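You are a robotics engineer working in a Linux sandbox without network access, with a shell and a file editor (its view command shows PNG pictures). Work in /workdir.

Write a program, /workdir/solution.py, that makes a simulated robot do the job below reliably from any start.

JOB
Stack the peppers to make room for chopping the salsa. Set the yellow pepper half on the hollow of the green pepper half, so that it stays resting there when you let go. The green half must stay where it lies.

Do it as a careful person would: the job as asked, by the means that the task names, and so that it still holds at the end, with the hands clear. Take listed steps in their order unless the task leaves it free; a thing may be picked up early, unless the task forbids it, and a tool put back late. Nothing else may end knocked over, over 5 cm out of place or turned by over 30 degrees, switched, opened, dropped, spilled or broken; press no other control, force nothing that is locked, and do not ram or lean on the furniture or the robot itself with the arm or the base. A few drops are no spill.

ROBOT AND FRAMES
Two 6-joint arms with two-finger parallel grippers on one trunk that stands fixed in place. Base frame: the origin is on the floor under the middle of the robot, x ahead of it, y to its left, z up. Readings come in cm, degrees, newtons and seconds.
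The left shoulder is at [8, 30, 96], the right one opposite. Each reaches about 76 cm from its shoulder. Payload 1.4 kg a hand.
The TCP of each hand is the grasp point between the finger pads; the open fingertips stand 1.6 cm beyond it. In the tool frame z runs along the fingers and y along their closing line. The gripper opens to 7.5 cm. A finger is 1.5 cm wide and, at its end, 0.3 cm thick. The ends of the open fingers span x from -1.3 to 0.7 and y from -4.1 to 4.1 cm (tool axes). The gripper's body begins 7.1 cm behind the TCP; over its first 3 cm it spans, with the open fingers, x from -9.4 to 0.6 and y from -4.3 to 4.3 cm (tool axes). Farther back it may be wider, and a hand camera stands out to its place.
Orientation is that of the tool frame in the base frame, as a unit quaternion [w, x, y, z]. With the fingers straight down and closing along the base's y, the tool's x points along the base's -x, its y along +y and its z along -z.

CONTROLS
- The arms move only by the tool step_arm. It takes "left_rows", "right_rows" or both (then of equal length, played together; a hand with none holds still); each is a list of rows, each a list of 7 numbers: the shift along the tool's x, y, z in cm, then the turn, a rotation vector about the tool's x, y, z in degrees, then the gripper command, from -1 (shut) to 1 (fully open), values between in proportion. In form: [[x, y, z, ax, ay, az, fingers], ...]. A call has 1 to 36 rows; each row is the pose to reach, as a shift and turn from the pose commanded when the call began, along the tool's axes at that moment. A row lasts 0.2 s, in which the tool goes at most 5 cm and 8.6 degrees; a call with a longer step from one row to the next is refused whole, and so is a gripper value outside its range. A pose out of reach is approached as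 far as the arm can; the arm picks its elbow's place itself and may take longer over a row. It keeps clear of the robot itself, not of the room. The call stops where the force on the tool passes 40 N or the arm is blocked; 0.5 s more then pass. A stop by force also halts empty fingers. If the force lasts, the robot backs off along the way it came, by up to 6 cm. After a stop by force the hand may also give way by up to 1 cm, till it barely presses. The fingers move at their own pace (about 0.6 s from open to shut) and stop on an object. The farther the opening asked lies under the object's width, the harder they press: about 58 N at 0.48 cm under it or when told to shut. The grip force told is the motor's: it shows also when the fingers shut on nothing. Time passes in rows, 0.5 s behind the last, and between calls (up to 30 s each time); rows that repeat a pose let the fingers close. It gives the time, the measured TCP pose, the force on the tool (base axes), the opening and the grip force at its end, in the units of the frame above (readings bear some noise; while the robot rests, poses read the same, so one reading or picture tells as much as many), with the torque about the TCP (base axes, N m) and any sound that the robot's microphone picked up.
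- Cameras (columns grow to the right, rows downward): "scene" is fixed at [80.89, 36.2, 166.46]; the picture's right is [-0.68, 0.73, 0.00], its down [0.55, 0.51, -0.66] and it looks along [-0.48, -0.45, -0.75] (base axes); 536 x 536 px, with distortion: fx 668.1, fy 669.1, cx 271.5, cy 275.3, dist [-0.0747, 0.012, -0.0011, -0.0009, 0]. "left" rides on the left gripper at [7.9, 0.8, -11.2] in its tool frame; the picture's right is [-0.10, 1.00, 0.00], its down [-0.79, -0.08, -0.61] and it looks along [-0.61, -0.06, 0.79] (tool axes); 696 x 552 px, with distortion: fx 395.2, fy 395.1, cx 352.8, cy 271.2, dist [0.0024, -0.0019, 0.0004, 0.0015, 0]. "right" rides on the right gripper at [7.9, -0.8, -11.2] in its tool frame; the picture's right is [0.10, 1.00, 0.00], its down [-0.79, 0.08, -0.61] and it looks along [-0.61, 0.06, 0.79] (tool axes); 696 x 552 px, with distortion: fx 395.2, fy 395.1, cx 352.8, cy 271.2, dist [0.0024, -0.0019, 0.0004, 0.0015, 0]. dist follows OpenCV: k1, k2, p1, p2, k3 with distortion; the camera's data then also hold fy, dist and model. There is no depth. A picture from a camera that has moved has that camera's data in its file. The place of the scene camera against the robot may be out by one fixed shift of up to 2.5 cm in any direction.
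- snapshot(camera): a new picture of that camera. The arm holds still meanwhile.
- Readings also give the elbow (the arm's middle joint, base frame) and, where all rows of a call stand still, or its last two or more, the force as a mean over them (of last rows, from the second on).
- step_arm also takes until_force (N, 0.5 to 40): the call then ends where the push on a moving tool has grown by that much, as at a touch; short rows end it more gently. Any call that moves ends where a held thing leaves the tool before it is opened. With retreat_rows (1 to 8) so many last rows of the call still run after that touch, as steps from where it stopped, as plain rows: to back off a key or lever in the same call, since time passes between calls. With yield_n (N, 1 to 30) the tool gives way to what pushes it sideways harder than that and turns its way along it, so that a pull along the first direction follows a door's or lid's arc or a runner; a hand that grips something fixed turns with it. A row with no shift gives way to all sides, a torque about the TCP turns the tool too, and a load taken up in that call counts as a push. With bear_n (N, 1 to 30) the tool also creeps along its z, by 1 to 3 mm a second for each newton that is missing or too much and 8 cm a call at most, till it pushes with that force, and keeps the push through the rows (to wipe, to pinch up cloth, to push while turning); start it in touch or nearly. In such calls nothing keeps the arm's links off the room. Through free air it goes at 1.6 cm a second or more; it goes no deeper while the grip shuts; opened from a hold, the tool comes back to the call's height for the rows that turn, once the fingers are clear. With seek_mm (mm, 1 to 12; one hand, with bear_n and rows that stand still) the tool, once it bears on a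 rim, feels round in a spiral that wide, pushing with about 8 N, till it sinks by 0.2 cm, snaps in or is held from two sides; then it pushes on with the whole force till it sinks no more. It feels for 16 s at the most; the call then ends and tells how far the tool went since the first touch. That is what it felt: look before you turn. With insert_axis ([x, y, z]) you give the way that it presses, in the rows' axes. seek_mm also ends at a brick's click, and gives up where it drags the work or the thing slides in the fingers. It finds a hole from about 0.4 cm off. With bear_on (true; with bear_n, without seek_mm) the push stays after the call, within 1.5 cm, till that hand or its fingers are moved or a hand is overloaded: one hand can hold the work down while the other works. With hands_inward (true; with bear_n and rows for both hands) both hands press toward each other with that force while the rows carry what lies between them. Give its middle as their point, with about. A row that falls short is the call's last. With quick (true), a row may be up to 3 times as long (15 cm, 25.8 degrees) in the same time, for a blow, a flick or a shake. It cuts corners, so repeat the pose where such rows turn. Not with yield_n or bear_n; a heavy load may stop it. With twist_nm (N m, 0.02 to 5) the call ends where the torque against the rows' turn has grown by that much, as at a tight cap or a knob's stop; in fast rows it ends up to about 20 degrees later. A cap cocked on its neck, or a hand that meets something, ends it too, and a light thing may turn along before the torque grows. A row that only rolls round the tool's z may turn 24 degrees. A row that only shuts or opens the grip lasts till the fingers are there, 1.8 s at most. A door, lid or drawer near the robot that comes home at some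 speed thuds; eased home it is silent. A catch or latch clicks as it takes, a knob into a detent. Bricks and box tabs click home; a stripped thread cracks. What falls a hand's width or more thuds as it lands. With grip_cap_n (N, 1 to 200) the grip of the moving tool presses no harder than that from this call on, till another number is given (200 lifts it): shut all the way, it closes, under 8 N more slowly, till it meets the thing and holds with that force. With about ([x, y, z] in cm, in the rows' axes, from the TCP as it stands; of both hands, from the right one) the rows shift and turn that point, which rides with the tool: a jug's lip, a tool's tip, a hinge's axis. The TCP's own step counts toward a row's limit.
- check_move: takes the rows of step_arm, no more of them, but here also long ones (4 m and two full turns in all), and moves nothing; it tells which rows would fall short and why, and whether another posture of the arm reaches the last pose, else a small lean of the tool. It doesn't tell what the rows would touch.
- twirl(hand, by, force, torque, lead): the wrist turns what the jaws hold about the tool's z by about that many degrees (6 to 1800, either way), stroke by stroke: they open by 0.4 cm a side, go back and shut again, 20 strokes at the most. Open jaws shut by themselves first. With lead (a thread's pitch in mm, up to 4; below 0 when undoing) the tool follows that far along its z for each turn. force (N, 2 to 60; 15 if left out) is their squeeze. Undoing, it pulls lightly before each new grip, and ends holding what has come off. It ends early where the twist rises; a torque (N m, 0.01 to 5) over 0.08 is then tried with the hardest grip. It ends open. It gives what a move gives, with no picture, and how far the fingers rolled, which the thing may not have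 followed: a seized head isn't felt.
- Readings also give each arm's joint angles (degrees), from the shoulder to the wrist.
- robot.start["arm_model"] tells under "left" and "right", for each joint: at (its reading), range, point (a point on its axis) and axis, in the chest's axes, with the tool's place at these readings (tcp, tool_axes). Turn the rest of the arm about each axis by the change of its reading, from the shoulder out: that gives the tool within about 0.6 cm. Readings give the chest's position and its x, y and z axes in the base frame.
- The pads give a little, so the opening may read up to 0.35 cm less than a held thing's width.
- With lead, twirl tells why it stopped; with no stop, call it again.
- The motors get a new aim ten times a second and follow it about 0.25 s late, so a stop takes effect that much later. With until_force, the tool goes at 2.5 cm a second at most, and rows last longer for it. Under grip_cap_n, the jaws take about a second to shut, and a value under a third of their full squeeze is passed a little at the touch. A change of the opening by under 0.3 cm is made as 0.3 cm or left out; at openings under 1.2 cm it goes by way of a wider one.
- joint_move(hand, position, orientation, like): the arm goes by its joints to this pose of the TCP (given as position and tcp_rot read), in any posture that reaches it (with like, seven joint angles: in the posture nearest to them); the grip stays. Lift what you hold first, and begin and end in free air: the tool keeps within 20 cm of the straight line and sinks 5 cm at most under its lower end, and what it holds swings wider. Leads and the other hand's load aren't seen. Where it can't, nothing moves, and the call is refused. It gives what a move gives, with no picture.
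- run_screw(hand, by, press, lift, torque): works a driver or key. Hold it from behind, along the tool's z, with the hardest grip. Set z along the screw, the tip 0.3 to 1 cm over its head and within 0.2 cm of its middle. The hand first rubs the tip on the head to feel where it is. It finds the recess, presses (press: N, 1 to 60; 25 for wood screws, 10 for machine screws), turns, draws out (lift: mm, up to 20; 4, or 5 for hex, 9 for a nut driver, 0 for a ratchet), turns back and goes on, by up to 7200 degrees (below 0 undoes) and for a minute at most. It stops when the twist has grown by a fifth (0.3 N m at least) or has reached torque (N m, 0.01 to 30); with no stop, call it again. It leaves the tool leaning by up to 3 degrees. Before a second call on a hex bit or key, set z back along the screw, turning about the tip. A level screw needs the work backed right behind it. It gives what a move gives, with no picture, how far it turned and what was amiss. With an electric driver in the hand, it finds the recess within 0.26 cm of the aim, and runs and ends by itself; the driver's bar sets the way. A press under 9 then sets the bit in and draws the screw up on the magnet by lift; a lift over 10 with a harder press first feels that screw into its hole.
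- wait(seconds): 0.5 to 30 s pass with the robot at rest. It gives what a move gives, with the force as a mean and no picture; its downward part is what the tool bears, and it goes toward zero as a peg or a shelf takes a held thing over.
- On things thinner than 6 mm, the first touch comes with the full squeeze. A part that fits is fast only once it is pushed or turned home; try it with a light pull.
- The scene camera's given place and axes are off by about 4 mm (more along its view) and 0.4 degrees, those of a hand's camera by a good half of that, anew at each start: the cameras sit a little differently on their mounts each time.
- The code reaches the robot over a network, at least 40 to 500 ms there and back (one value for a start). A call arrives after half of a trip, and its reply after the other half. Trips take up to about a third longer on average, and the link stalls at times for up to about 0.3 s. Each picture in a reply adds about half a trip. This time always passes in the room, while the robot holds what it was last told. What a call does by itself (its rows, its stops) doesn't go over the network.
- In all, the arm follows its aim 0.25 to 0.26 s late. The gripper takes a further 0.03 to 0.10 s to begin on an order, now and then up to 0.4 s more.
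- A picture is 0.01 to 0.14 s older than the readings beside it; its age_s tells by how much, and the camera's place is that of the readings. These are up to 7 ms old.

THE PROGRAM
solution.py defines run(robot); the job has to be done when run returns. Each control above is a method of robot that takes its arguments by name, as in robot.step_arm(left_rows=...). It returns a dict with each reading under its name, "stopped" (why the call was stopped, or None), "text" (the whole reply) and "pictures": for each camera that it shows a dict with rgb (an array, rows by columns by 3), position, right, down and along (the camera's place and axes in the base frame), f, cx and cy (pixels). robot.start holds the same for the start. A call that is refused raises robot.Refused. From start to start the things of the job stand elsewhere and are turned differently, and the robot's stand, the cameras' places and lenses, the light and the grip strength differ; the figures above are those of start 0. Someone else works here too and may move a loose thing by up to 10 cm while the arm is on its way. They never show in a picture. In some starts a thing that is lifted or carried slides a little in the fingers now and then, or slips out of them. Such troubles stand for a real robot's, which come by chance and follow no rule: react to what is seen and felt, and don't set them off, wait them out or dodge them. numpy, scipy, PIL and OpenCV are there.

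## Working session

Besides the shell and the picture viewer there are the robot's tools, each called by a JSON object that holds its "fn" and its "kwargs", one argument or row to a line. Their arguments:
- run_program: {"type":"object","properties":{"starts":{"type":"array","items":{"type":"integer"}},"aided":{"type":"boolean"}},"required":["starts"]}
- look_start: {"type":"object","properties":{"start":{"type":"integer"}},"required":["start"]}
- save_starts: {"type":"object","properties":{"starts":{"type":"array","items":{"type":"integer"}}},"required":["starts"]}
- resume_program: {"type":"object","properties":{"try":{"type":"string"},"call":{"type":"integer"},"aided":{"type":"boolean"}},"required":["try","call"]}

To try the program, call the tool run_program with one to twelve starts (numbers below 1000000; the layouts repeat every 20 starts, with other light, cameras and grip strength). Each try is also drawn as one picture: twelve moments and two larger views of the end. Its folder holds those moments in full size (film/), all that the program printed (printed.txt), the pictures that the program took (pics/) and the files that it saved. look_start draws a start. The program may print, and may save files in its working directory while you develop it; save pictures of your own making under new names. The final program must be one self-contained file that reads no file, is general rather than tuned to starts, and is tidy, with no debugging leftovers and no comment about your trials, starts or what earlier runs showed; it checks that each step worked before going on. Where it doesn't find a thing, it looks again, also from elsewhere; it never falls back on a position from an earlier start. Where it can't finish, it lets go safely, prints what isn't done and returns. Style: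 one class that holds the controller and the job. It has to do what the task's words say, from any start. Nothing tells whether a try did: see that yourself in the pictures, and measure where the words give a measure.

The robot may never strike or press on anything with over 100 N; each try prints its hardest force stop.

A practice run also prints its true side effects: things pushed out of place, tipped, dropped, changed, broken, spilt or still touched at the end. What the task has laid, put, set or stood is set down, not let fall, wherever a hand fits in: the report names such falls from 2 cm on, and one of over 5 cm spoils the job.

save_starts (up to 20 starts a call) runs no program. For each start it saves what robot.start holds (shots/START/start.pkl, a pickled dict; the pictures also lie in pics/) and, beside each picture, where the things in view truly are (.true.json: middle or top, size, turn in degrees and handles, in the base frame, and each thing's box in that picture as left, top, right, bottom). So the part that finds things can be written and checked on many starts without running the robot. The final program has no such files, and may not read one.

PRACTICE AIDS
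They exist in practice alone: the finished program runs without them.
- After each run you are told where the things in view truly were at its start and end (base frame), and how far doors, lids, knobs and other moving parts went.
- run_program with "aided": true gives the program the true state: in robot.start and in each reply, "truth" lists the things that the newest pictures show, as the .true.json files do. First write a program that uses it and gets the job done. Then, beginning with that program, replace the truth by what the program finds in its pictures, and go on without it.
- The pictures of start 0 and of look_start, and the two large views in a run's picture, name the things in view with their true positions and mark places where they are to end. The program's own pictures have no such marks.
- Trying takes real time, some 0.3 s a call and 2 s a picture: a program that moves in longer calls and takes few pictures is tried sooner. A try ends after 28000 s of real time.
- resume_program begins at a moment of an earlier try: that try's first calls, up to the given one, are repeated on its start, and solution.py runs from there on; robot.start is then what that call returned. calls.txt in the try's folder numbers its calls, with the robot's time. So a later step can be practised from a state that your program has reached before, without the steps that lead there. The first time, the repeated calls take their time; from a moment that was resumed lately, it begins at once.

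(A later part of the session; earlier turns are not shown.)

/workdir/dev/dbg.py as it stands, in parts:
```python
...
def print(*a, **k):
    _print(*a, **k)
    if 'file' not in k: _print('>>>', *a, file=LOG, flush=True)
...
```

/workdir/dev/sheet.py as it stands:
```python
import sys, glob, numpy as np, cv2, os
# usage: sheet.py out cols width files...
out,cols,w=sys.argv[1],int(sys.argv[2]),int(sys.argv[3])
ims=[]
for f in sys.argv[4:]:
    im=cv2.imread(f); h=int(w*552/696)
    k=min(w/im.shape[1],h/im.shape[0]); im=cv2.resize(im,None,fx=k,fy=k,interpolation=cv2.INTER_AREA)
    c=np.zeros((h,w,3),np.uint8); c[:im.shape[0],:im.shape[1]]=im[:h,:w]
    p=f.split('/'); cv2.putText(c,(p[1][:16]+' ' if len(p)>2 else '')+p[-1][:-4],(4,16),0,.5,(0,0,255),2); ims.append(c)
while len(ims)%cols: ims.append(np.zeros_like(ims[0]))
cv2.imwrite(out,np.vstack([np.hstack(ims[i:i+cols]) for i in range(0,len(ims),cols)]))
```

{"fn": "run_program", "kwargs": {
  "starts": [23,30,37,38,25,31,33,35,29,22,20,32],
  "aided": true
}}

```text
start 23: the program ran to its end; ended at 112 s after 59 calls; force stops 0; side effects: none; picture: runs/020_start23/film.png
truly, at the start (base frame, cm): yellow pepper half middle [67.0, 7.4, 91.5], turned -58.0 degrees; green pepper half middle [54.4, -10.9, 91.8], turned -76.0 degrees; right middle cupboard door middle [49.9, -27.6, 50.5], turned to 0.0 degrees (shut 0.0, open 108.0); left middle cupboard door middle [49.9, 17.2, 50.5], turned to 0.0 degrees (shut 0.0, open 108.0); stock cube middle [82.9, -24.4, 92.3], turned -90.0 degrees; pepper bowl middle [83.7, -30.8, 93.7], turned -90.0 degrees
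truly, at the end (base frame, cm): yellow pepper half middle [71.8, 7.4, 91.5], turned -48.0 degrees; green pepper half middle [54.4, -10.9, 91.8], turned -76.0 degrees
truly, parts that move: right middle cupboard door turns from 0 (shut) to 108 (open) degrees: 0 at the start, 0 to 0 on the way, 0 at the end; left middle cupboard door turns from 0 (shut) to 108 (open) degrees: 0 at the start, 0 to 0 on the way, 0 at the end
A step failed: the left arm cannot reach that far.
A step failed: the yellow half has moved.
A step failed: the yellow half has moved.
A step failed: the pepper halves are out of reach.
A step failed: the pepper halves are out of reach.
A step failed: the pepper halves are out of reach.
A step failed: the pepper halves are out of reach.
A step failed: the pepper halves are out of reach.
A step failed: the pepper halves are out of reach.
Not done: the yellow half is not seen to rest on the green half.

start 30: the program ran to its end; ended at 59 s after 33 calls; force stops 0; side effects: none; picture: runs/020_start30/film.png
truly, at the start (base frame, cm): yellow pepper half middle [49.0, 8.3, 91.5], turned 105.0 degrees; green pepper half middle [47.8, -17.4, 91.8], turned -148.0 degrees; kitchen scale middle [54.0, -72.0, 90.9], turned -86.0 degrees; teaspoon middle [46.0, 70.0, 90.7], turned -82.0 degrees
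truly, at the end (base frame, cm): yellow pepper half middle [47.6, -17.7, 94.7], turned 102.0 degrees; green pepper half middle [47.8, -17.5, 91.8], turned -148.0 degrees; teaspoon middle [46.0, 70.0, 90.7], turned -82.0 degrees; kitchen scale tare button middle [45.8, -78.1, 91.9], slid to -0.0 (shut 0.0, open 0.2); pastry brush middle [54.0, 72.0, 90.6], turned -75.0 degrees; kitchen scale middle [54.0, -72.0, 90.9], turned -86.0 degrees
truly, parts that move: kitchen scale tare button slides from 0 (shut) to 2 (open) mm: -0 at the start, -0 to -0 on the way, -0 at the end
The yellow half rests on the hollow of the green half.

start 37: the program ran to its end; ended at 66 s after 35 calls; force stops 0; side effects: none; picture: runs/020_start37/film.png
truly, at the start (base frame, cm): yellow pepper half middle [57.8, 15.0, 91.5], turned 69.0 degrees; green pepper half middle [49.7, -11.1, 91.8], turned 130.0 degrees; left middle cupboard door middle [44.9, 32.2, 50.5], turned to 0.0 degrees (shut 0.0, open 108.0); right middle cupboard door middle [44.9, -12.6, 50.5], turned to 0.0 degrees (shut 0.0, open 108.0)
truly, at the end (base frame, cm): yellow pepper half middle [49.6, -11.3, 94.7], turned 50.0 degrees; green pepper half middle [49.6, -11.1, 91.8], turned 130.0 degrees; teaspoon middle [56.0, 70.0, 90.7], turned -82.0 degrees; kitchen scale tare button middle [55.8, -78.1, 91.9], slid to -0.0 (shut 0.0, open 0.2)
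truly, parts that move: left middle cupboard door turns from 0 (shut) to 108 (open) degrees: 0 at the start, 0 to 0 on the way, 0 at the end; right middle cupboard door turns from 0 (shut) to 108 (open) degrees: 0 at the start, 0 to 0 on the way, 0 at the end; kitchen scale tare button slides from 0 (shut) to 2 (open) mm: -0 at the start, -0 to -0 on the way, -0 at the end
The yellow half rests on the hollow of the green half.

start 38: the program ran to its end; ended at 188 s after 80 calls; force stops 0; side effects: none; picture: runs/020_start38/film.png
truly, at the start (base frame, cm): yellow pepper half middle [63.2, 7.2, 91.5], turned -56.0 degrees; green pepper half middle [50.2, -21.4, 91.8], turned -145.0 degrees; teaspoon middle [61.0, 55.0, 90.7], turned -82.0 degrees; pastry brush middle [69.0, 57.0, 90.6], turned -75.0 degrees; left middle cupboard door middle [49.9, 17.2, 50.5], turned to 0.0 degrees (shut 0.0, open 108.0); right middle cupboard door middle [49.9, -27.6, 50.5], turned to 0.0 degrees (shut 0.0, open 108.0)
truly, at the end (base frame, cm): yellow pepper half middle [50.7, -21.2, 94.6], turned -49.0 degrees; green pepper half middle [50.1, -21.5, 91.8], turned -145.0 degrees; teaspoon middle [61.0, 55.0, 90.7], turned -82.0 degrees
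truly, parts that move: left middle cupboard door turns from 0 (shut) to 108 (open) degrees: 0 at the start, 0 to 0 on the way, 0 at the end; right middle cupboard door turns from 0 (shut) to 108 (open) degrees: 0 at the start, 0 to 0 on the way, 0 at the end
A step failed: the right arm cannot reach that far.
A step failed: the right arm cannot reach that far.
A step failed: the right arm cannot reach that far.
The yellow half rests on the hollow of the green half.

start 25: the program ran to its end; ended at 68 s after 33 calls; force stops 0; side effects: none; picture: runs/020_start25/film.png
truly, at the start (base frame, cm): yellow pepper half middle [49.9, 24.7, 91.5], turned -53.0 degrees; green pepper half middle [42.4, -13.4, 91.8], turned -24.0 degrees; kitchen scale middle [54.0, -72.0, 90.9], turned -86.0 degrees
truly, at the end (base frame, cm): yellow pepper half middle [42.8, -12.4, 94.7], turned -158.0 degrees; green pepper half middle [42.7, -12.5, 91.8], turned -31.0 degrees; teaspoon middle [46.0, 70.0, 90.7], turned -82.0 degrees; kitchen scale tare button middle [45.8, -78.1, 91.9], slid to -0.0 (shut 0.0, open 0.2); pastry brush middle [54.0, 72.0, 90.6], turned -75.0 degrees; kitchen scale middle [54.0, -72.0, 90.9], turned -86.0 degrees
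truly, parts that move: kitchen scale tare button slides from 0 (shut) to 2 (open) mm: -0 at the start, -0 to -0 on the way, -0 at the end
A step failed: the left arm stopped short: out of reach.
The yellow half rests on the hollow of the green half.

start 31: the program ran to its end; ended at 59 s after 31 calls; force stops 0; side effects: none; picture: runs/020_start31/film.png
truly, at the start (base frame, cm): yellow pepper half middle [38.6, 9.4, 91.5], turned 156.0 degrees; green pepper half middle [40.7, -2.1, 91.8], turned 58.0 degrees; kitchen scale middle [54.0, -72.0, 90.9], turned -86.0 degrees; teaspoon middle [46.0, 70.0, 90.7], turned -82.0 degrees
truly, at the end (base frame, cm): yellow pepper half middle [40.7, -2.1, 94.6], turned 155.0 degrees; green pepper half middle [40.9, -2.2, 91.8], turned 58.0 degrees; teaspoon middle [46.0, 70.0, 90.7], turned -82.0 degrees; kitchen scale tare button middle [45.8, -78.1, 91.9], slid to -0.0 (shut 0.0, open 0.2); pastry brush middle [54.0, 72.0, 90.6], turned -75.0 degrees; kitchen scale middle [54.0, -72.0, 90.9], turned -86.0 degrees
truly, parts that move: kitchen scale tare button slides from 0 (shut) to 2 (open) mm: -0 at the start, -0 to -0 on the way, -0 at the end
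The yellow half rests on the hollow of the green half.

start 33: the program ran to its end; ended at 59 s after 33 calls; force stops 0; side effects: none; picture: runs/020_start33/film.png
truly, at the start (base frame, cm): yellow pepper half middle [52.8, 4.8, 91.5], turned -145.0 degrees; green pepper half middle [47.3, -10.7, 91.8], turned 147.0 degrees; left middle cupboard door middle [39.9, 27.2, 50.5], turned to 0.0 degrees (shut 0.0, open 108.0); teaspoon middle [51.0, 65.0, 90.7], turned -82.0 degrees; right middle cupboard door middle [39.9, -17.6, 50.5], turned to 0.0 degrees (shut 0.0, open 108.0); pepper bowl middle [73.7, -20.8, 93.7], turned -90.0 degrees
truly, at the end (base frame, cm): yellow pepper half middle [47.4, -10.9, 94.6], turned -136.0 degrees; green pepper half middle [47.2, -10.7, 91.8], turned 147.0 degrees; teaspoon middle [51.0, 65.0, 90.7], turned -82.0 degrees; pastry brush middle [59.0, 67.0, 90.6], turned -75.0 degrees; kitchen scale tare button middle [50.8, -83.1, 91.9], slid to -0.0 (shut 0.0, open 0.2)
truly, parts that move: left middle cupboard door turns from 0 (shut) to 108 (open) degrees: 0 at the start, 0 to 0 on the way, 0 at the end; right middle cupboard door turns from 0 (shut) to 108 (open) degrees: 0 at the start, 0 to 0 on the way, 0 at the end; kitchen scale tare button slides from 0 (shut) to 2 (open) mm: -0 at the start, -0 to -0 on the way, -0 at the end
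The yellow half rests on the hollow of the green half.

start 35: the program ran to its end; ended at 65 s after 30 calls; force stops 0; side effects: none; picture: runs/020_start35/film.png
truly, at the start (base frame, cm): yellow pepper half middle [36.3, 13.4, 91.5], turned 177.0 degrees; green pepper half middle [40.2, -8.6, 91.8], turned -73.0 degrees; kitchen scale middle [54.0, -72.0, 90.9], turned -86.0 degrees
truly, at the end (base frame, cm): yellow pepper half middle [40.8, -8.9, 94.7], turned -145.0 degrees; green pepper half middle [40.4, -8.9, 91.8], turned -73.0 degrees; kitchen scale tare button middle [45.8, -78.1, 91.9], slid to -0.0 (shut 0.0, open 0.2); kitchen scale middle [54.0, -72.0, 90.9], turned -86.0 degrees
truly, parts that move: kitchen scale tare button slides from 0 (shut) to 2 (open) mm: -0 at the start, -0 to -0 on the way, -0 at the end
The yellow half rests on the hollow of the green half.

start 29: the program ran to its end; ended at 55 s after 29 calls; force stops 0; side effects: none; picture: runs/020_start29/film.png
truly, at the start (base frame, cm): yellow pepper half middle [52.5, 27.4, 91.5], turned -78.0 degrees; green pepper half middle [43.8, 1.3, 91.8], turned -97.0 degrees; kitchen scale tare button middle [45.8, -73.1, 91.9], slid to -0.0 (shut 0.0, open 0.2); kitchen scale middle [54.0, -67.0, 90.9], turned -86.0 degrees; top pan unit pan drawer middle [54.6, -65.4, 77.0], slid to 0.0 (shut 0.0, open 47.5)
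truly, at the end (base frame, cm): yellow pepper half middle [44.2, 1.2, 94.7], turned -100.0 degrees; green pepper half middle [43.8, 1.3, 91.8], turned -97.0 degrees; teaspoon middle [46.0, 75.0, 90.7], turned -82.0 degrees; kitchen scale middle [54.0, -67.0, 90.9], turned -86.0 degrees; pastry brush middle [54.0, 77.0, 90.6], turned -75.0 degrees; top pan unit pan drawer middle [54.6, -65.4, 77.0], slid to 0.0 (shut 0.0, open 47.5)
truly, parts that move: kitchen scale tare button slides from 0 (shut) to 2 (open) mm: -0 at the start, -0 to -0 on the way, -0 at the end; top pan unit pan drawer slides from 0 (shut) to 475 (open) mm: 0 at the start, 0 to 0 on the way, 0 at the end
The yellow half rests on the hollow of the green half.

start 22: the program ran to its end; ended at 65 s after 37 calls; force stops 0; side effects: none; picture: runs/020_start22/film.png
truly, at the start (base frame, cm): yellow pepper half middle [59.3, 23.6, 91.5], turned -118.0 degrees; green pepper half middle [57.1, 0.5, 91.8], turned 46.0 degrees; left middle cupboard door middle [39.9, 32.2, 50.5], turned to 0.0 degrees (shut 0.0, open 108.0); right middle cupboard door middle [39.9, -12.6, 50.5], turned to 0.0 degrees (shut 0.0, open 108.0); teaspoon middle [51.0, 70.0, 90.7], turned -82.0 degrees
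truly, at the end (base frame, cm): yellow pepper half middle [57.1, 0.5, 94.6], turned -118.0 degrees; green pepper half middle [57.1, 0.5, 91.8], turned 46.0 degrees; teaspoon middle [51.0, 70.0, 90.7], turned -82.0 degrees; kitchen scale middle [59.0, -72.0, 90.9], turned -86.0 degrees; pastry brush middle [59.0, 72.0, 90.6], turned -75.0 degrees
truly, parts that move: left middle cupboard door turns from 0 (shut) to 108 (open) degrees: 0 at the start, 0 to 0 on the way, 0 at the end; right middle cupboard door turns from 0 (shut) to 108 (open) degrees: 0 at the start, 0 to 0 on the way, 0 at the end
The yellow half rests on the hollow of the green half.

start 20: the program ran to its end; ended at 80 s after 39 calls; force stops 0; side effects: none; picture: runs/020_start20/film.png
truly, at the start (base frame, cm): yellow pepper half middle [50.3, 12.1, 91.5], turned -176.0 degrees; green pepper half middle [52.2, -13.9, 91.8], turned -53.0 degrees; kitchen scale middle [54.0, -72.0, 90.9], turned -86.0 degrees
truly, at the end (base frame, cm): yellow pepper half middle [52.3, -13.8, 94.6], turned -177.0 degrees; green pepper half middle [52.3, -13.9, 91.8], turned -53.0 degrees; teaspoon middle [46.0, 70.0, 90.7], turned -82.0 degrees; kitchen scale tare button middle [45.8, -78.1, 91.9], slid to -0.0 (shut 0.0, open 0.2); kitchen scale middle [54.0, -72.0, 90.9], turned -86.0 degrees; pastry brush middle [54.0, 72.0, 90.6], turned -75.0 degrees
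truly, parts that move: top pan unit pan drawer slides from 0 (shut) to 475 (open) mm: 0 at the start, 0 to 0 on the way, 0 at the end; kitchen scale tare button slides from 0 (shut) to 2 (open) mm: -0 at the start, -0 to -0 on the way, -0 at the end
The yellow half rests on the hollow of the green half.

start 32: the program ran to its end; ended at 134 s after 85 calls; force stops 0; side effects: none; picture: runs/020_start32/film.png
truly, at the start (base frame, cm): yellow pepper half middle [57.4, 0.7, 91.5], turned 103.0 degrees; green pepper half middle [46.4, -3.3, 91.8], turned 71.0 degrees; teaspoon middle [51.0, 65.0, 90.7], turned -82.0 degrees; left middle cupboard door middle [39.9, 27.2, 50.5], turned to 0.0 degrees (shut 0.0, open 108.0); right middle cupboard door middle [39.9, -17.6, 50.5], turned to 0.0 degrees (shut 0.0, open 108.0); pepper bowl middle [73.7, -20.8, 93.7], turned -90.0 degrees; stock cube middle [72.9, -14.4, 92.3], turned -90.0 degrees
truly, at the end (base frame, cm): yellow pepper half middle [46.9, -3.0, 94.7], turned 100.0 degrees; green pepper half middle [46.6, -3.3, 91.8], turned 71.0 degrees; teaspoon middle [51.0, 65.0, 90.7], turned -82.0 degrees; pastry brush middle [59.0, 67.0, 90.6], turned -75.0 degrees; kitchen scale tare button middle [50.8, -83.1, 91.9], slid to -0.0 (shut 0.0, open 0.2)
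truly, parts that move: left middle cupboard door turns from 0 (shut) to 108 (open) degrees: 0 at the start, 0 to 0 on the way, 0 at the end; right middle cupboard door turns from 0 (shut) to 108 (open) degrees: 0 at the start, 0 to 0 on the way, 0 at the end; kitchen scale tare button slides from 0 (shut) to 2 (open) mm: -0 at the start, -0 to -0 on the way, -0 at the end
A step failed: the right arm cannot reach that far.
A step failed: the left arm cannot reach that far.
The yellow half rests on the hollow of the green half.
```

```bash
cd /workdir && cut -c1-175 runs/020_start23/log.txt | head -62 | sed 's/ mount.*//' ; grep -n "" runs/020_start23/calls.txt | head -3
```

```text
[1|1.8]   mv l 6 tool [39.71 29.97 96.02] lag [-0.14  0.01 -0.58] gap 7.49 0.1 F [-0.2, 0.0, -2.2] 
[2|5.7]   mv l 16 tool [ 19.91  53.63 101.61] lag [-0.08 -0.34 -0.39] gap 7.49 0.1 F [2.9, 1.4, 0.9] 
[3|7.5]   mv r 6 tool [ 39.7  -29.96  95.83] lag [-0.1   0.   -0.62] gap 7.49 0.0 F [3.7, -0.2, 0.1] 
[4|11.3]   mv r 16 tool [ 19.94 -53.8  101.75] lag [-0.05  0.23 -0.25] gap 7.49 0.0 F [0.0, 0.3, -0.8] 
[5|11.3] search green True ['s'] mid [ 55.21 -12.77  91.8 ] yaw -77 tilt 0 iou [0.96] | TRUE [54.4, -10.9, 91.8] -76.0 0
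[5|11.3] search yellow True ['s'] mid [68.37  5.71 91.5 ] yaw -56 tilt 0 iou [0.93] | TRUE [67.0, 7.4, 91.5] -58.0 0
[5|11.3] PLAN left draw ypr [ 85.67  -0.   -40.  ] slack 2.0 (array([56.37,  5.71, 90.  ]), -56)
[7|20.4]   mv l 30 tool [61.41  6.11 99.55] lag [-0.1   0.08  0.5 ] gap 7.49 0.1 F [-1.0, 1.2, 0.2] 
[8|20.4]   look left 490 fix [ 0.9  -1.49 -0.68] [ 3.14  1.62 -2.9 ]
[8|20.4] search yellow True ['l'] mid [68.3   5.75 91.5 ] yaw -61 tilt 0 iou [0.93] | TRUE [67.0, 7.4, 91.5] -58.0 0
[8|20.4] PLAN left draw ypr [-99.26   0.    40.  ] slack 1.8 (array([53.3 ,  5.75, 90.  ]), -61)
>>> A step failed: the left arm cannot reach that far.
[9|23.4]   mv l 4 tool [62.35  4.59 98.85] lag [-0.06  0.05  0.48] gap 7.49 0.0 F [-4.5, 3.6, -1.4] 
[10|24.9]   mv l 4 tool [ 62.02   4.64 101.7 ] lag [-0.07  0.08  0.44] gap 7.49 0.1 F [-5.5, 3.1, -3.2] 
[11|26.5]   mv l 5 tool [ 59.39   4.77 105.4 ] lag [ 0.19 -0.01 -0.8 ] gap 7.49 0.1 F [-6.3, 3.3, -5.5] 
[12|26.5]   look left 754 fix [ 0.79 -1.58 -0.67] [ 3.16  1.75 -3.01]
[14|34.0]   mv l 29 tool [ 20.63  51.93 101.15] lag [-0.15 -0.46 -0.18] gap 7.49 0.1 F [-0.3, -2.8, -1.0] 
[15|34.0] track green True ['s'] mid [ 55.23 -12.77  91.8 ] yaw -77 tilt 0 iou [0.96] | TRUE [54.4, -10.9, 91.8] -76.0 0
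[15|34.0] track yellow True ['s'] mid [68.38  5.68 91.5 ] yaw -60 tilt 0 iou [0.94] | TRUE [67.0, 7.4, 91.5] -58.0 0
[15|34.0] PLAN left draw ypr [-98.62  -0.    40.  ] slack 1.7 (array([53.38,  5.68, 90.  ]), -60)
[17|44.1]   mv l 38 tool [61.52  7.47 99.53] lag [-0.13  0.37  0.47] gap 7.49 0.2 F [-5.7, 3.6, -1.2] 
[18|44.1]   look left 738 fix [ 1.38 -1.21 -0.23] [ 3.48  1.56 -2.82]
[18|44.1] search yellow True ['l'] mid [68.23  5.69 91.5 ] yaw -59 tilt 0 iou [0.95] | TRUE [67.0, 7.4, 91.5] -58.0 0
[18|44.1] PLAN left draw ypr [-97.63   0.    40.  ] slack 1.9 (array([53.23,  5.69, 90.  ]), -59)
[19|47.4]   mv l 4 tool [62.17  7.64 99.95] lag [-0.07  0.17  0.45] gap 2.27 0.1 F [-4.9, 2.7, -1.1] 
[20|49.6]   mv l 8 tool [62.9   7.02 94.96] lag [0.08 0.37 0.89] gap 2.27 0.1 F [-2.5, 2.4, 0.7] 
[21|50.5]   mv l 1 tool [62.74  6.71 94.33] lag [0.07 0.25 0.7 ] gap 2.27 0.0 F [-0.9, 2.6, 0.7] 
[22|50.5]   look left 488 fix [ 1.42 -1.16 -0.26] [ 3.49  1.64 -2.92]
[22|50.5] track yellow True ['l'] mid [68.23  5.76 91.5 ] yaw -56 tilt 0 iou [0.96] | TRUE [67.0, 7.4, 91.5] -58.0 0
[23|52.5]   mv l 4 tool [64.78  6.04 92.73] lag [ 0.23 -0.16  1.21] gap 2.27 0.5 F [-12.2, 8.4, -0.4] 
[24|53.3]   mv l 1 tool [64.73  6.32 92.31] lag [ 0.33 -0.3   1.3 ] gap 2.27 0.0 F [-6.1, 3.2, 0.6] 
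[25|53.3]   look left 251 fix [ 1.35 -1.41 -0.24] [ 3.32  1.63 -3.14]
[25|53.3] track yellow False ['l'] mid [68.23  5.76 91.5 ] yaw -56 tilt 0 iou [0.58] | TRUE [68.9, 7.1, 92.4] -59.0 31
>>> A step failed: the yellow half has moved.
[26|55.3]   mv l 4 tool [64.67  6.07 92.34] lag [ 0.34 -0.3   1.31] gap 2.27 0.0 F [-6.2, 3.4, 0.0] 
[27|57.5]   mv l 8 tool [60.74  6.63 96.37] lag [ 0.29 -0.03 -0.73] gap 2.27 0.0 F [10.5, -5.6, 0.6] 
[28|57.5]   look left 503 fix [ 1.37 -1.21 -0.37] [ 3.48  1.87 -2.93]
[30|66.7]   mv l 37 tool [ 21.14  52.44 101.31] lag [-0.22 -0.32 -0.32] gap 7.49 0.2 F [-0.9, -3.0, -2.6] 
[31|66.7] track green True ['s'] mid [ 55.21 -12.75  91.8 ] yaw -77 tilt 0 iou [0.96] | TRUE [54.4, -10.9, 91.8] -76.0 0
[31|66.7] track yellow True ['s'] mid [70.96  5.61 91.5 ] yaw -47 tilt 0 iou [0.91] | TRUE [69.7, 7.3, 91.5] -52.0 0
[31|66.7] PLAN left draw ypr [-85.85   0.    47.  ] slack 0.6 (array([52.96,  2.61, 90.  ]), -47)
[33|76.1]   mv l 35 tool [63.59  5.8  99.11] lag [-0.    0.32  0.52] gap 7.49 0.1 F [-1.1, 1.8, 0.0] 
[34|76.1]   look left 654 fix [ 1.43 -1.2  -0.25] [ 3.86  2.15 -2.49]
[34|76.1] search yellow True ['l'] mid [71.01  5.54 91.5 ] yaw -54 tilt 0 iou [0.94] | TRUE [69.7, 7.3, 91.5] -52.0 0
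[34|76.1] PLAN left draw ypr [-92.84  -0.    47.  ] slack 1.6 (array([53.01,  2.54, 90.  ]), -54)
[35|79.5]   mv l 4 tool [63.65  5.64 99.16] lag [-0.    0.15  0.45] gap 2.27 0.0 F [-1.8, 1.5, -0.3] 
[36|81.6]   mv l 7 tool [64.94  5.99 93.33] lag [-0.21 -0.08 -0.44] gap 2.27 0.0 F [2.6, -2.1, 0.0] 
[37|82.6]   mv l 2 tool [65.17  6.29 93.62] lag [-0.19 -0.02 -1.05] gap 2.27 0.1 F [4.0, -4.6, 0.3] 
[38|83.4]   mv l 1 tool [65.19  6.12 94.26] lag [-0.14 -0.13 -1.02] gap 2.27 0.0 F [4.7, -2.8, -1.7] 
[39|83.4]   look left 331 fix [ 1.38 -1.42 -0.48] [ 3.94  1.83 -2.89]
[39|83.4] track yellow True ['l'] mid [70.93  5.7  91.5 ] yaw -51 tilt 0 iou [0.96] | TRUE [69.7, 7.3, 91.5] -52.0 0
[40|85.1]   mv l 2 tool [65.36  6.25 96.12] lag [0.18 0.11 0.88] gap 2.27 0.1 F [-0.6, 2.2, -0.3] 
[41|86.3]   mv l 3 tool [65.03  6.14 94.09] lag [0.17 0.23 0.75] gap 2.27 0.0 F [-3.8, 2.6, 0.2] 
[42|86.3]   look left 387 fix [ 1.44 -1.16 -0.27] [ 3.74  1.88 -2.62]
[42|86.3] track yellow True ['l'] mid [70.94  5.69 91.5 ] yaw -50 tilt 0 iou [0.95] | TRUE [69.7, 7.3, 91.5] -52.0 0
[43|88.5]   mv l 5 tool [67.33  5.44 93.05] lag [ 0.27 -0.32  1.63] gap 2.3 0.0 F [-7.8, 3.4, 0.4] 
[44|89.5]   mv l 2 tool [67.48  5.56 92.94] lag [ 0.51 -0.76  2.36] gap 2.3 0.6 F [-11.7, 5.0, 1.6] 
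[45|90.3]   mv l 1 tool [67.18  6.18 92.56] lag [ 0.46 -0.58  1.98] gap 2.3 0.3 F [-1.4, 1.2, 2.0] 
[46|91.1]   mv l 1 tool [67.11  6.17 92.49] lag [ 0.33 -0.41  1.91] gap 2.3 0.3 F [-2.8, 0.3, 1.8] 
[47|91.1]   look left 214 fix [ 1.33 -1.52 -0.24] [ 3.81  1.92 -2.86]
[47|91.1] track yellow False ['l'] mid [70.94  5.69 91.5 ] yaw -50 tilt 0 iou [0.63] | TRUE [71.1, 7.2, 92.1] -53.0 23
>>> A step failed: the yellow half has moved.
1:1 1.8 s step_arm
2:2 5.7 s step_arm
3:3 7.5 s step_arm
```

```bash
cd /workdir && for k in 38 32 25; do echo == $k; grep -B4 '>>> A' runs/020_start$k/log.txt | cut -c1-170 | sed 's/ mount.*//'; grep PLAN runs/020_start$k/log.txt | cut -c1-120; done
```

```text
== 38
[7|24.0]   mv r 47 tool [58.17  0.84 99.82] lag [-0.22 -0.14  0.51] gap 7.49 0.0 F [-5.7, -3.4, -1.9] 
[8|24.0]   look right 533 fix [ 0.12 -1.91 -0.81] [-2.89  1.8  -0.68]
[8|24.0] search yellow True ['r'] mid [63.42  5.92 91.5 ] yaw -58 tilt 0 iou [0.96] | TRUE [63.2, 7.2, 91.5] -56.0 0
[8|24.0] PLAN right draw ypr [-66.03   0.    40.  ] slack 1.5 (array([54.42, -0.08, 90.  ]), -58)
>>> A step failed: the right arm cannot reach that far.
--
[17|53.8]   mv r 47 tool [ 58.12   0.99 100.14] lag [-0.18 -0.13  0.59] gap 7.49 0.1 F [-3.3, -2.8, -1.5] 
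[18|53.8]   look right 816 fix [ 0.08 -1.87 -0.86] [-2.95  1.84 -0.67]
[18|53.8] search yellow True ['r'] mid [63.4  5.9 91.5] yaw -58 tilt 0 iou [0.97] | TRUE [63.2, 7.2, 91.5] -56.0 0
[18|53.8] PLAN right draw ypr [-65.74  -0.    40.  ] slack 1.5 (array([54.4, -0.1, 90. ]), -58)
>>> A step failed: the right arm cannot reach that far.
--
[27|83.2]   mv r 47 tool [ 58.06   1.02 100.06] lag [-0.24 -0.07  0.51] gap 7.49 0.0 F [-5.5, -2.8, -1.2] 
[28|83.2]   look right 845 fix [ 0.11 -1.87 -0.84] [-2.91  1.74 -0.71]
[28|83.2] search yellow True ['r'] mid [63.41  5.89 91.5 ] yaw -57 tilt 0 iou [0.97] | TRUE [63.2, 7.2, 91.5] -56.0 0
[28|83.2] PLAN right draw ypr [-64.42  -0.    40.  ] slack 1.4 (array([54.41, -0.11, 90.  ]), -57)
>>> A step failed: the right arm cannot reach that far.
[5|11.4] PLAN right draw ypr [130.13  -0.   -40.  ] slack 1.6 (array([54.21, -0.53, 90.  ]), 111)
[8|24.0] PLAN right draw ypr [-66.03   0.    40.  ] slack 1.5 (array([54.42, -0.08, 90.  ]), -58)
[15|41.9] PLAN right draw ypr [128.77   0.   -40.  ] slack 1.5 (array([54.37, -0.39, 90.  ]), -51)
[18|53.8] PLAN right draw ypr [-65.74  -0.    40.  ] slack 1.5 (array([54.4, -0.1, 90. ]), -58)
[25|71.2] PLAN right draw ypr [128.93  -0.   -40.  ] slack 1.6 (array([54.36, -0.4 , 90.  ]), -51)
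[28|83.2] PLAN right draw ypr [-64.42  -0.    40.  ] slack 1.4 (array([54.41, -0.11, 90.  ]), -57)
[35|100.6] PLAN right draw ypr [128.43  -0.   -40.  ] slack 1.6 (array([54.37, -0.39, 90.  ]), -51)
[38|112.5] PLAN right draw ypr [128.65   0.   -40.  ] slack 1.4 (array([54.41, -0.11, 90.  ]), -57)
[52|142.5] PLAN right stack ypr [ 39.71 -35.     0.  ] slack 2.0 
[55|150.7] PLAN right stack ypr [ 41.28 -35.     0.  ] slack 1.9 
== 32
[24|38.3]   look right 209 fix [-1.28 -1.25 -0.87] [-0.17  4.88 -0.32]
[24|38.3] track yellow True ['r'] mid [58.31  5.13 91.5 ] yaw 104 tilt 0 iou [0.82] | TRUE [59.8, 5.3, 92.0] 104.0 20
[25|40.2]   mv r 3 tool [57.41  2.21 94.55] lag [ 1.03 -0.11  2.81] gap 2.32 0.1 F [-9.9, -5.4, 0.0] 
[26|41.2]   mv r 2 tool [57.31  2.23 93.71] lag [ 1.81 -0.06  2.72] gap 2.32 0.0 F [-0.4, -1.4, 1.9] 
>>> A step failed: the right arm cannot reach that far.
--
[47|74.5] track yellow True ['l'] mid [59.21  7.12 91.5 ] yaw 103 tilt 0 iou [0.91] | TRUE [60.8, 7.3, 91.5] 101.0 0
[48|77.2]   mv l 4 tool [58.98  7.26 93.32] lag [-0.08  0.03  0.03] gap 6.33 8.9 F [-6.1, 2.3, -3.5] 
[49|77.2]   look left 256 fix [-1.82  0.22 -0.41] [ 1.79  1.27 -0.35]
[49|77.2] track yellow True ['l'] mid [59.2   7.18 91.92] yaw 101 tilt 3 iou [0.91] | TRUE [60.6, 7.4, 92.1] 102.0 0
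>>> A step failed: the left arm cannot reach that far.
[5|11.4] PLAN right draw ypr [-22.56  -0.    40.  ] slack 1.9 (array([ 49.81, -14.39,  90.  ]), 106)
[8|20.2] PLAN right draw ypr [-29.03  -0.    40.  ] slack 2.7 (array([ 49.71, -14.24,  90.  ]), 99)
[32|52.9] PLAN left stack ypr [  5.6 -40.    0. ] slack 1.6 
[35|60.9] PLAN left stack ypr [  7.97 -40.     0.  ] slack 0.9 
[54|88.1] PLAN left stack ypr [  6.71 -42.81  -3.49] slack 1.9 
[57|96.2] PLAN left stack ypr [  9.28 -42.7   -3.34] slack 2.0 
== 25
[24|45.2]   mv l 1 tool [ 41.92 -12.69  95.5 ] lag [ 0.32 -0.3   0.89] gap 6.3 8.8 F [-4.8, 6.3, -2.4] 
[25|46.1]   mv l 1 tool [ 41.89 -12.64  95.5 ] lag [ 0.33 -0.39  1.27] gap 6.3 8.5 F [-4.1, 6.1, -1.8] 
[26|47.0]   mv l 1 tool [ 41.95 -12.58  95.47] lag [ 0.41 -0.41  1.62] gap 6.27 8.4 F [-8.3, 10.5, -1.8] 
[27|48.9]   mv l 4 tool [ 42.02 -12.7   95.61] lag [0. 0. 0.] gap 7.49 0.0 F [0.4, 0.0, 0.2] 
>>> A step failed: the left arm stopped short: out of reach.
[3|8.7] PLAN left stack ypr [ 39.76 -35.     0.  ] slack 6.0 
[5|15.1] PLAN left stack ypr [ 37.48 -35.    -0.  ] slack 6.1 
```

```bash
cd /workdir && python3 dev/sheet.py dev/s.png 3 600 runs/020_start23/v022.jpg runs/020_start23/v025.jpg runs/020_start23/v047.jpg runs/019_start3/v012.jpg runs/019_start3/v014.jpg runs/020_start32/v024.jpg; sed -n 9,40p runs/020_start32/log.txt | cut -c1-150| sed 's/ mount.*//'; echo; sed -n 18,42p runs/020_start25/log.txt | cut -c1-150| sed 's/ mount.*//'; python3 - <<'EOF'
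import pickle
st,log=pickle.load(open('runs/020_start25/log.pkl','rb'))
print(log[26][2]['text'][:500])
EOF
```

```text
[8|20.2]   look right 452 fix [-1.33 -0.92 -0.55] [ 0.45  4.78 -0.51]
[8|20.2] search yellow True ['r'] mid [55.71  0.76 91.5 ] yaw 99 tilt 0 iou [0.94] | TRUE [57.4, 0.7, 91.5] 103.0 0
[8|20.2] PLAN right draw ypr [-29.03  -0.    40.  ] slack 2.7 (array([ 49.71, -14.24,  90.  ]), 99)
[9|23.5]   mv r 4 tool [51.61 -6.51 99.18] lag [ 0.04 -0.24  0.31] gap 2.32 0.1 F [-6.8, -1.7, -2.4] 
[10|25.7]   mv r 8 tool [52.77 -3.64 93.99] lag [ 0.04 -0.17 -0.59] gap 2.32 0.2 F [7.0, 2.0, 1.1] 
[11|26.8]   mv r 2 tool [52.82 -3.56 94.76] lag [ 0.08 -0.02 -0.72] gap 2.32 0.0 F [5.9, 0.6, 0.5] 
[12|26.8]   look right 293 fix [-1.24 -1.07 -1.  ] [ 0.04  4.97 -0.32]
[12|26.8] track yellow True ['r'] mid [55.86  0.63 91.5 ] yaw 102 tilt 0 iou [0.95] | TRUE [57.4, 0.7, 91.5] 103.0 0
[13|28.3]   mv r 1 tool [52.89 -3.76 95.12] lag [-0.11  0.17 -0.49] gap 2.32 0.0 F [-4.6, 0.0, -2.0] 
[14|29.3]   mv r 1 tool [53.28 -3.93 95.82] lag [0.08 0.19 0.45] gap 2.32 0.0 F [0.6, 1.2, 0.0] 
[15|30.4]   mv r 2 tool [53.05 -4.04 95.1 ] lag [0.04 0.11 0.66] gap 2.32 0.1 F [-7.5, -2.7, -1.0] 
[16|30.4]   look right 406 fix [-1.37 -0.8  -0.77] [ 0.28  4.85 -0.11]
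[16|30.4] track yellow True ['r'] mid [55.82  0.65 91.5 ] yaw 103 tilt 0 iou [0.95] | TRUE [57.4, 0.7, 91.5] 103.0 0
[17|32.0]   mv r 1 tool [53.08 -4.03 94.83] lag [-0.01  0.07  0.6 ] gap 2.32 0.1 F [5.0, 2.7, 2.1] 
[18|32.0]   look right 393 fix [-1.4  -0.75 -0.82] [ 0.18  5.01 -0.13]
[18|32.0] track yellow True ['r'] mid [55.83  0.66 91.5 ] yaw 103 tilt 0 iou [0.95] | TRUE [57.4, 0.7, 91.5] 103.0 0
[19|34.2]   mv r 4 tool [54.03 -2.65 92.8 ] lag [-0.   -0.33  0.81] gap 2.34 0.5 F [-7.6, -4.1, -0.3] 
[20|34.2]   look right 260 fix [-1.21 -1.14 -0.76] [ 0.14  4.93 -0.36]
[20|34.2] track yellow True ['r'] mid [56.7   1.58 91.5 ] yaw 101 tilt 0 iou [0.89] | TRUE [58.2, 1.7, 91.8] 104.0 12
[21|36.2]   mv r 3 tool [54.8  -1.15 92.6 ] lag [-0.   -0.2   0.83] gap 2.32 0.5 F [-6.8, -2.7, 0.1] 
[22|36.2]   look right 206 fix [-1.22 -1.2  -0.84] [-0.11  4.99 -0.27]
[22|36.2] track yellow True ['r'] mid [57.46  3.35 91.5 ] yaw 103 tilt 0 iou [0.81] | TRUE [58.9, 3.5, 92.1] 104.0 22
[23|38.3]   mv r 3 tool [55.76  0.53 92.61] lag [ 0.15 -0.13  0.85] gap 2.32 0.1 F [-13.8, -5.1, -2.2] 
[24|38.3]   look right 209 fix [-1.28 -1.25 -0.87] [-0.17  4.88 -0.32]
[24|38.3] track yellow True ['r'] mid [58.31  5.13 91.5 ] yaw 104 tilt 0 iou [0.82] | TRUE [59.8, 5.3, 92.0] 104.0 20
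[25|40.2]   mv r 3 tool [57.41  2.21 94.55] lag [ 1.03 -0.11  2.81] gap 2.32 0.1 F [-9.9, -5.4, 0.0] 
[26|41.2]   mv r 2 tool [57.31  2.23 93.71] lag [ 1.81 -0.06  2.72] gap 2.32 0.0 F [-0.4, -1.4, 1.9] 
>>> A step failed: the right arm cannot reach that far.
[27|42.7]   mv r 4 tool [56.12  1.89 92.32] lag [ 0.62 -0.4   1.33] gap 2.32 0.1 F [-12.1, -5.9, -1.4] 
[28|45.0]   mv r 8 tool [53.78 -0.9  96.06] lag [-0.09  0.22 -1.09] gap 2.32 0.1 F [-4.8, -1.0, -3.2] 
[29|45.0]   look right 331 fix [-1.96 -1.09 -1.07] [-0.17  5.   -0.21]
[31|52.9]   mv r 30 tool [ 17.95 -54.82 100.75] lag [-0.1   0.25 -0.18] gap 7.49 0.2 F [-0.5, 0.8, -3.5] 

[12|26.3]   mv l 4 tool [48.5  24.53 92.19] lag [-0.04 -0.01  0.33] gap 6.3 8.8 F [-2.4, 1.6, 0.0] 
[13|26.3]   look left 149 fix [-1.03  0.61 -0.07] [ 0.36  2.   -1.53]
[13|26.3] track yellow True ['l'] mid [48.88 24.78 91.44] yaw 131 tilt 5 iou [0.89] | TRUE [49.9, 24.7, 91.6] -52.0 1
[14|29.1]   mv l 7 tool [48.39 24.77 95.57] lag [-0.17  0.08 -0.85] gap 6.3 8.2 F [-2.4, 0.7, -3.5] 
[15|30.2]   mv l 2 tool [48.49 24.7  96.54] lag [-0.2   0.1  -1.07] gap 6.3 8.7 F [0.4, 0.1, -2.6] 
[16|30.2]   look left 204 fix [-1.07  0.55 -0.14] [ 0.37  2.16 -1.62]
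[16|30.2] track yellow True ['l'] mid [48.88 24.62 95.89] yaw 131 tilt 9 iou [0.88] | TRUE [49.9, 24.7, 95.8] -52.0 1
[18|37.7]   mv l 27 tool [43.22 -4.14 96.63] lag [-0.06  0.51  0.04] gap 6.3 8.0 F [-7.4, 7.5, -2.6] 
[19|38.8]   mv l 2 tool [43.2  -4.13 97.24] lag [-0.08  0.52 -0.11] gap 6.3 8.7 F [-5.3, 5.1, -3.4] 
[20|38.8]   look left 377 fix [-0.64  1.24 -0.34] [ 1.47  0.83 -1.53]
[20|38.8] track yellow True ['l'] mid [43.66 -3.87 96.46] yaw 41 tilt 6 iou [0.94] | TRUE [45.0, -4.5, 96.4] -141.0 3
[21|42.2]   mv l 10 tool [ 41.79 -12.27  97.43] lag [0.03 0.26 0.04] gap 6.3 8.9 F [-6.4, 8.5, -4.0] 
[22|42.2]   look left 447 fix [-0.57  1.24 -0.46] [ 1.84  0.72 -1.54]
[22|42.2] track yellow True ['l'] mid [ 41.96 -12.64  96.69] yaw 42 tilt 6 iou [0.95] | TRUE [43.2, -13.3, 96.6] -141.0 3
[22|42.2] track green True ['l'] mid [ 41.74 -13.22  91.8 ] yaw -22 tilt 0 iou [0.95] | TRUE [42.4, -13.4, 91.8] -24.0 0
[23|44.3]   mv l 3 tool [ 42.11 -12.98  95.59] lag [ 0.27 -0.16  0.51] gap 6.3 8.4 F [7.9, -10.0, 6.9] 
[24|45.2]   mv l 1 tool [ 41.92 -12.69  95.5 ] lag [ 0.32 -0.3   0.89] gap 6.3 8.8 F [-4.8, 6.3, -2.4] 
[25|46.1]   mv l 1 tool [ 41.89 -12.64  95.5 ] lag [ 0.33 -0.39  1.27] gap 6.3 8.5 F [-4.1, 6.1, -1.8] 
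[26|47.0]   mv l 1 tool [ 41.95 -12.58  95.47] lag [ 0.41 -0.41  1.62] gap 6.27 8.4 F [-8.3, 10.5, -1.8] 
[27|48.9]   mv l 4 tool [ 42.02 -12.7   95.61] lag [0. 0. 0.] gap 7.49 0.0 F [0.4, 0.0, 0.2] 
>>> A step failed: the left arm stopped short: out of reach.
[29|56.8]   mv l 33 tool [19.05 55.62 99.75] lag [-0.38  0.37 -1.8 ] gap 7.49 0.1 F [-0.7, -3.0, -2.5] 
[30|56.8] track green False ['s'] mid [ 41.74 -13.22  91.8 ] yaw -22 tilt 0 iou [0] | TRUE [42.7, -12.5, 91.8] -31.0 0
[30|56.8] search green False ['s'] mid [ 41.74 -13.22  91.8 ] yaw -22 tilt 0 iou [0] | TRUE [42.7, -12.5, 91.8] -31.0 0
[30|56.8] track yellow True ['s'] mid [ 41.47 -12.37  94.93] yaw 55 tilt 5 iou [0.9] | TRUE [42.8, -12.4, 94.7] -158.0 3
time_s: 48.9
left_position: [42.59, -13.94, 96.07]
left_tcp_rot: [0.289, 0.399, 0.863, -0.112]
left_ft_force: [0.4, 0.0, 0.2]
left_mean force: [-0.01, 0.14, -0.01]
left_moment: [-0.03, 0.09, 0.0]
left_finger_gap: 7.49
left_gripper_force: 0.0
left_joint angles: [51.0, 48.7, 0.0, 44.4, 50.9, 92.9, 0.5]
left_elbow: [19.7, 12.99, 113.38]
left hand out of reach, approached as far as the arm can: row 1 (row 1: the arm can't take that pose from this posture; short by 0.0 cm and 3.0 degrees)
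right_posit
```

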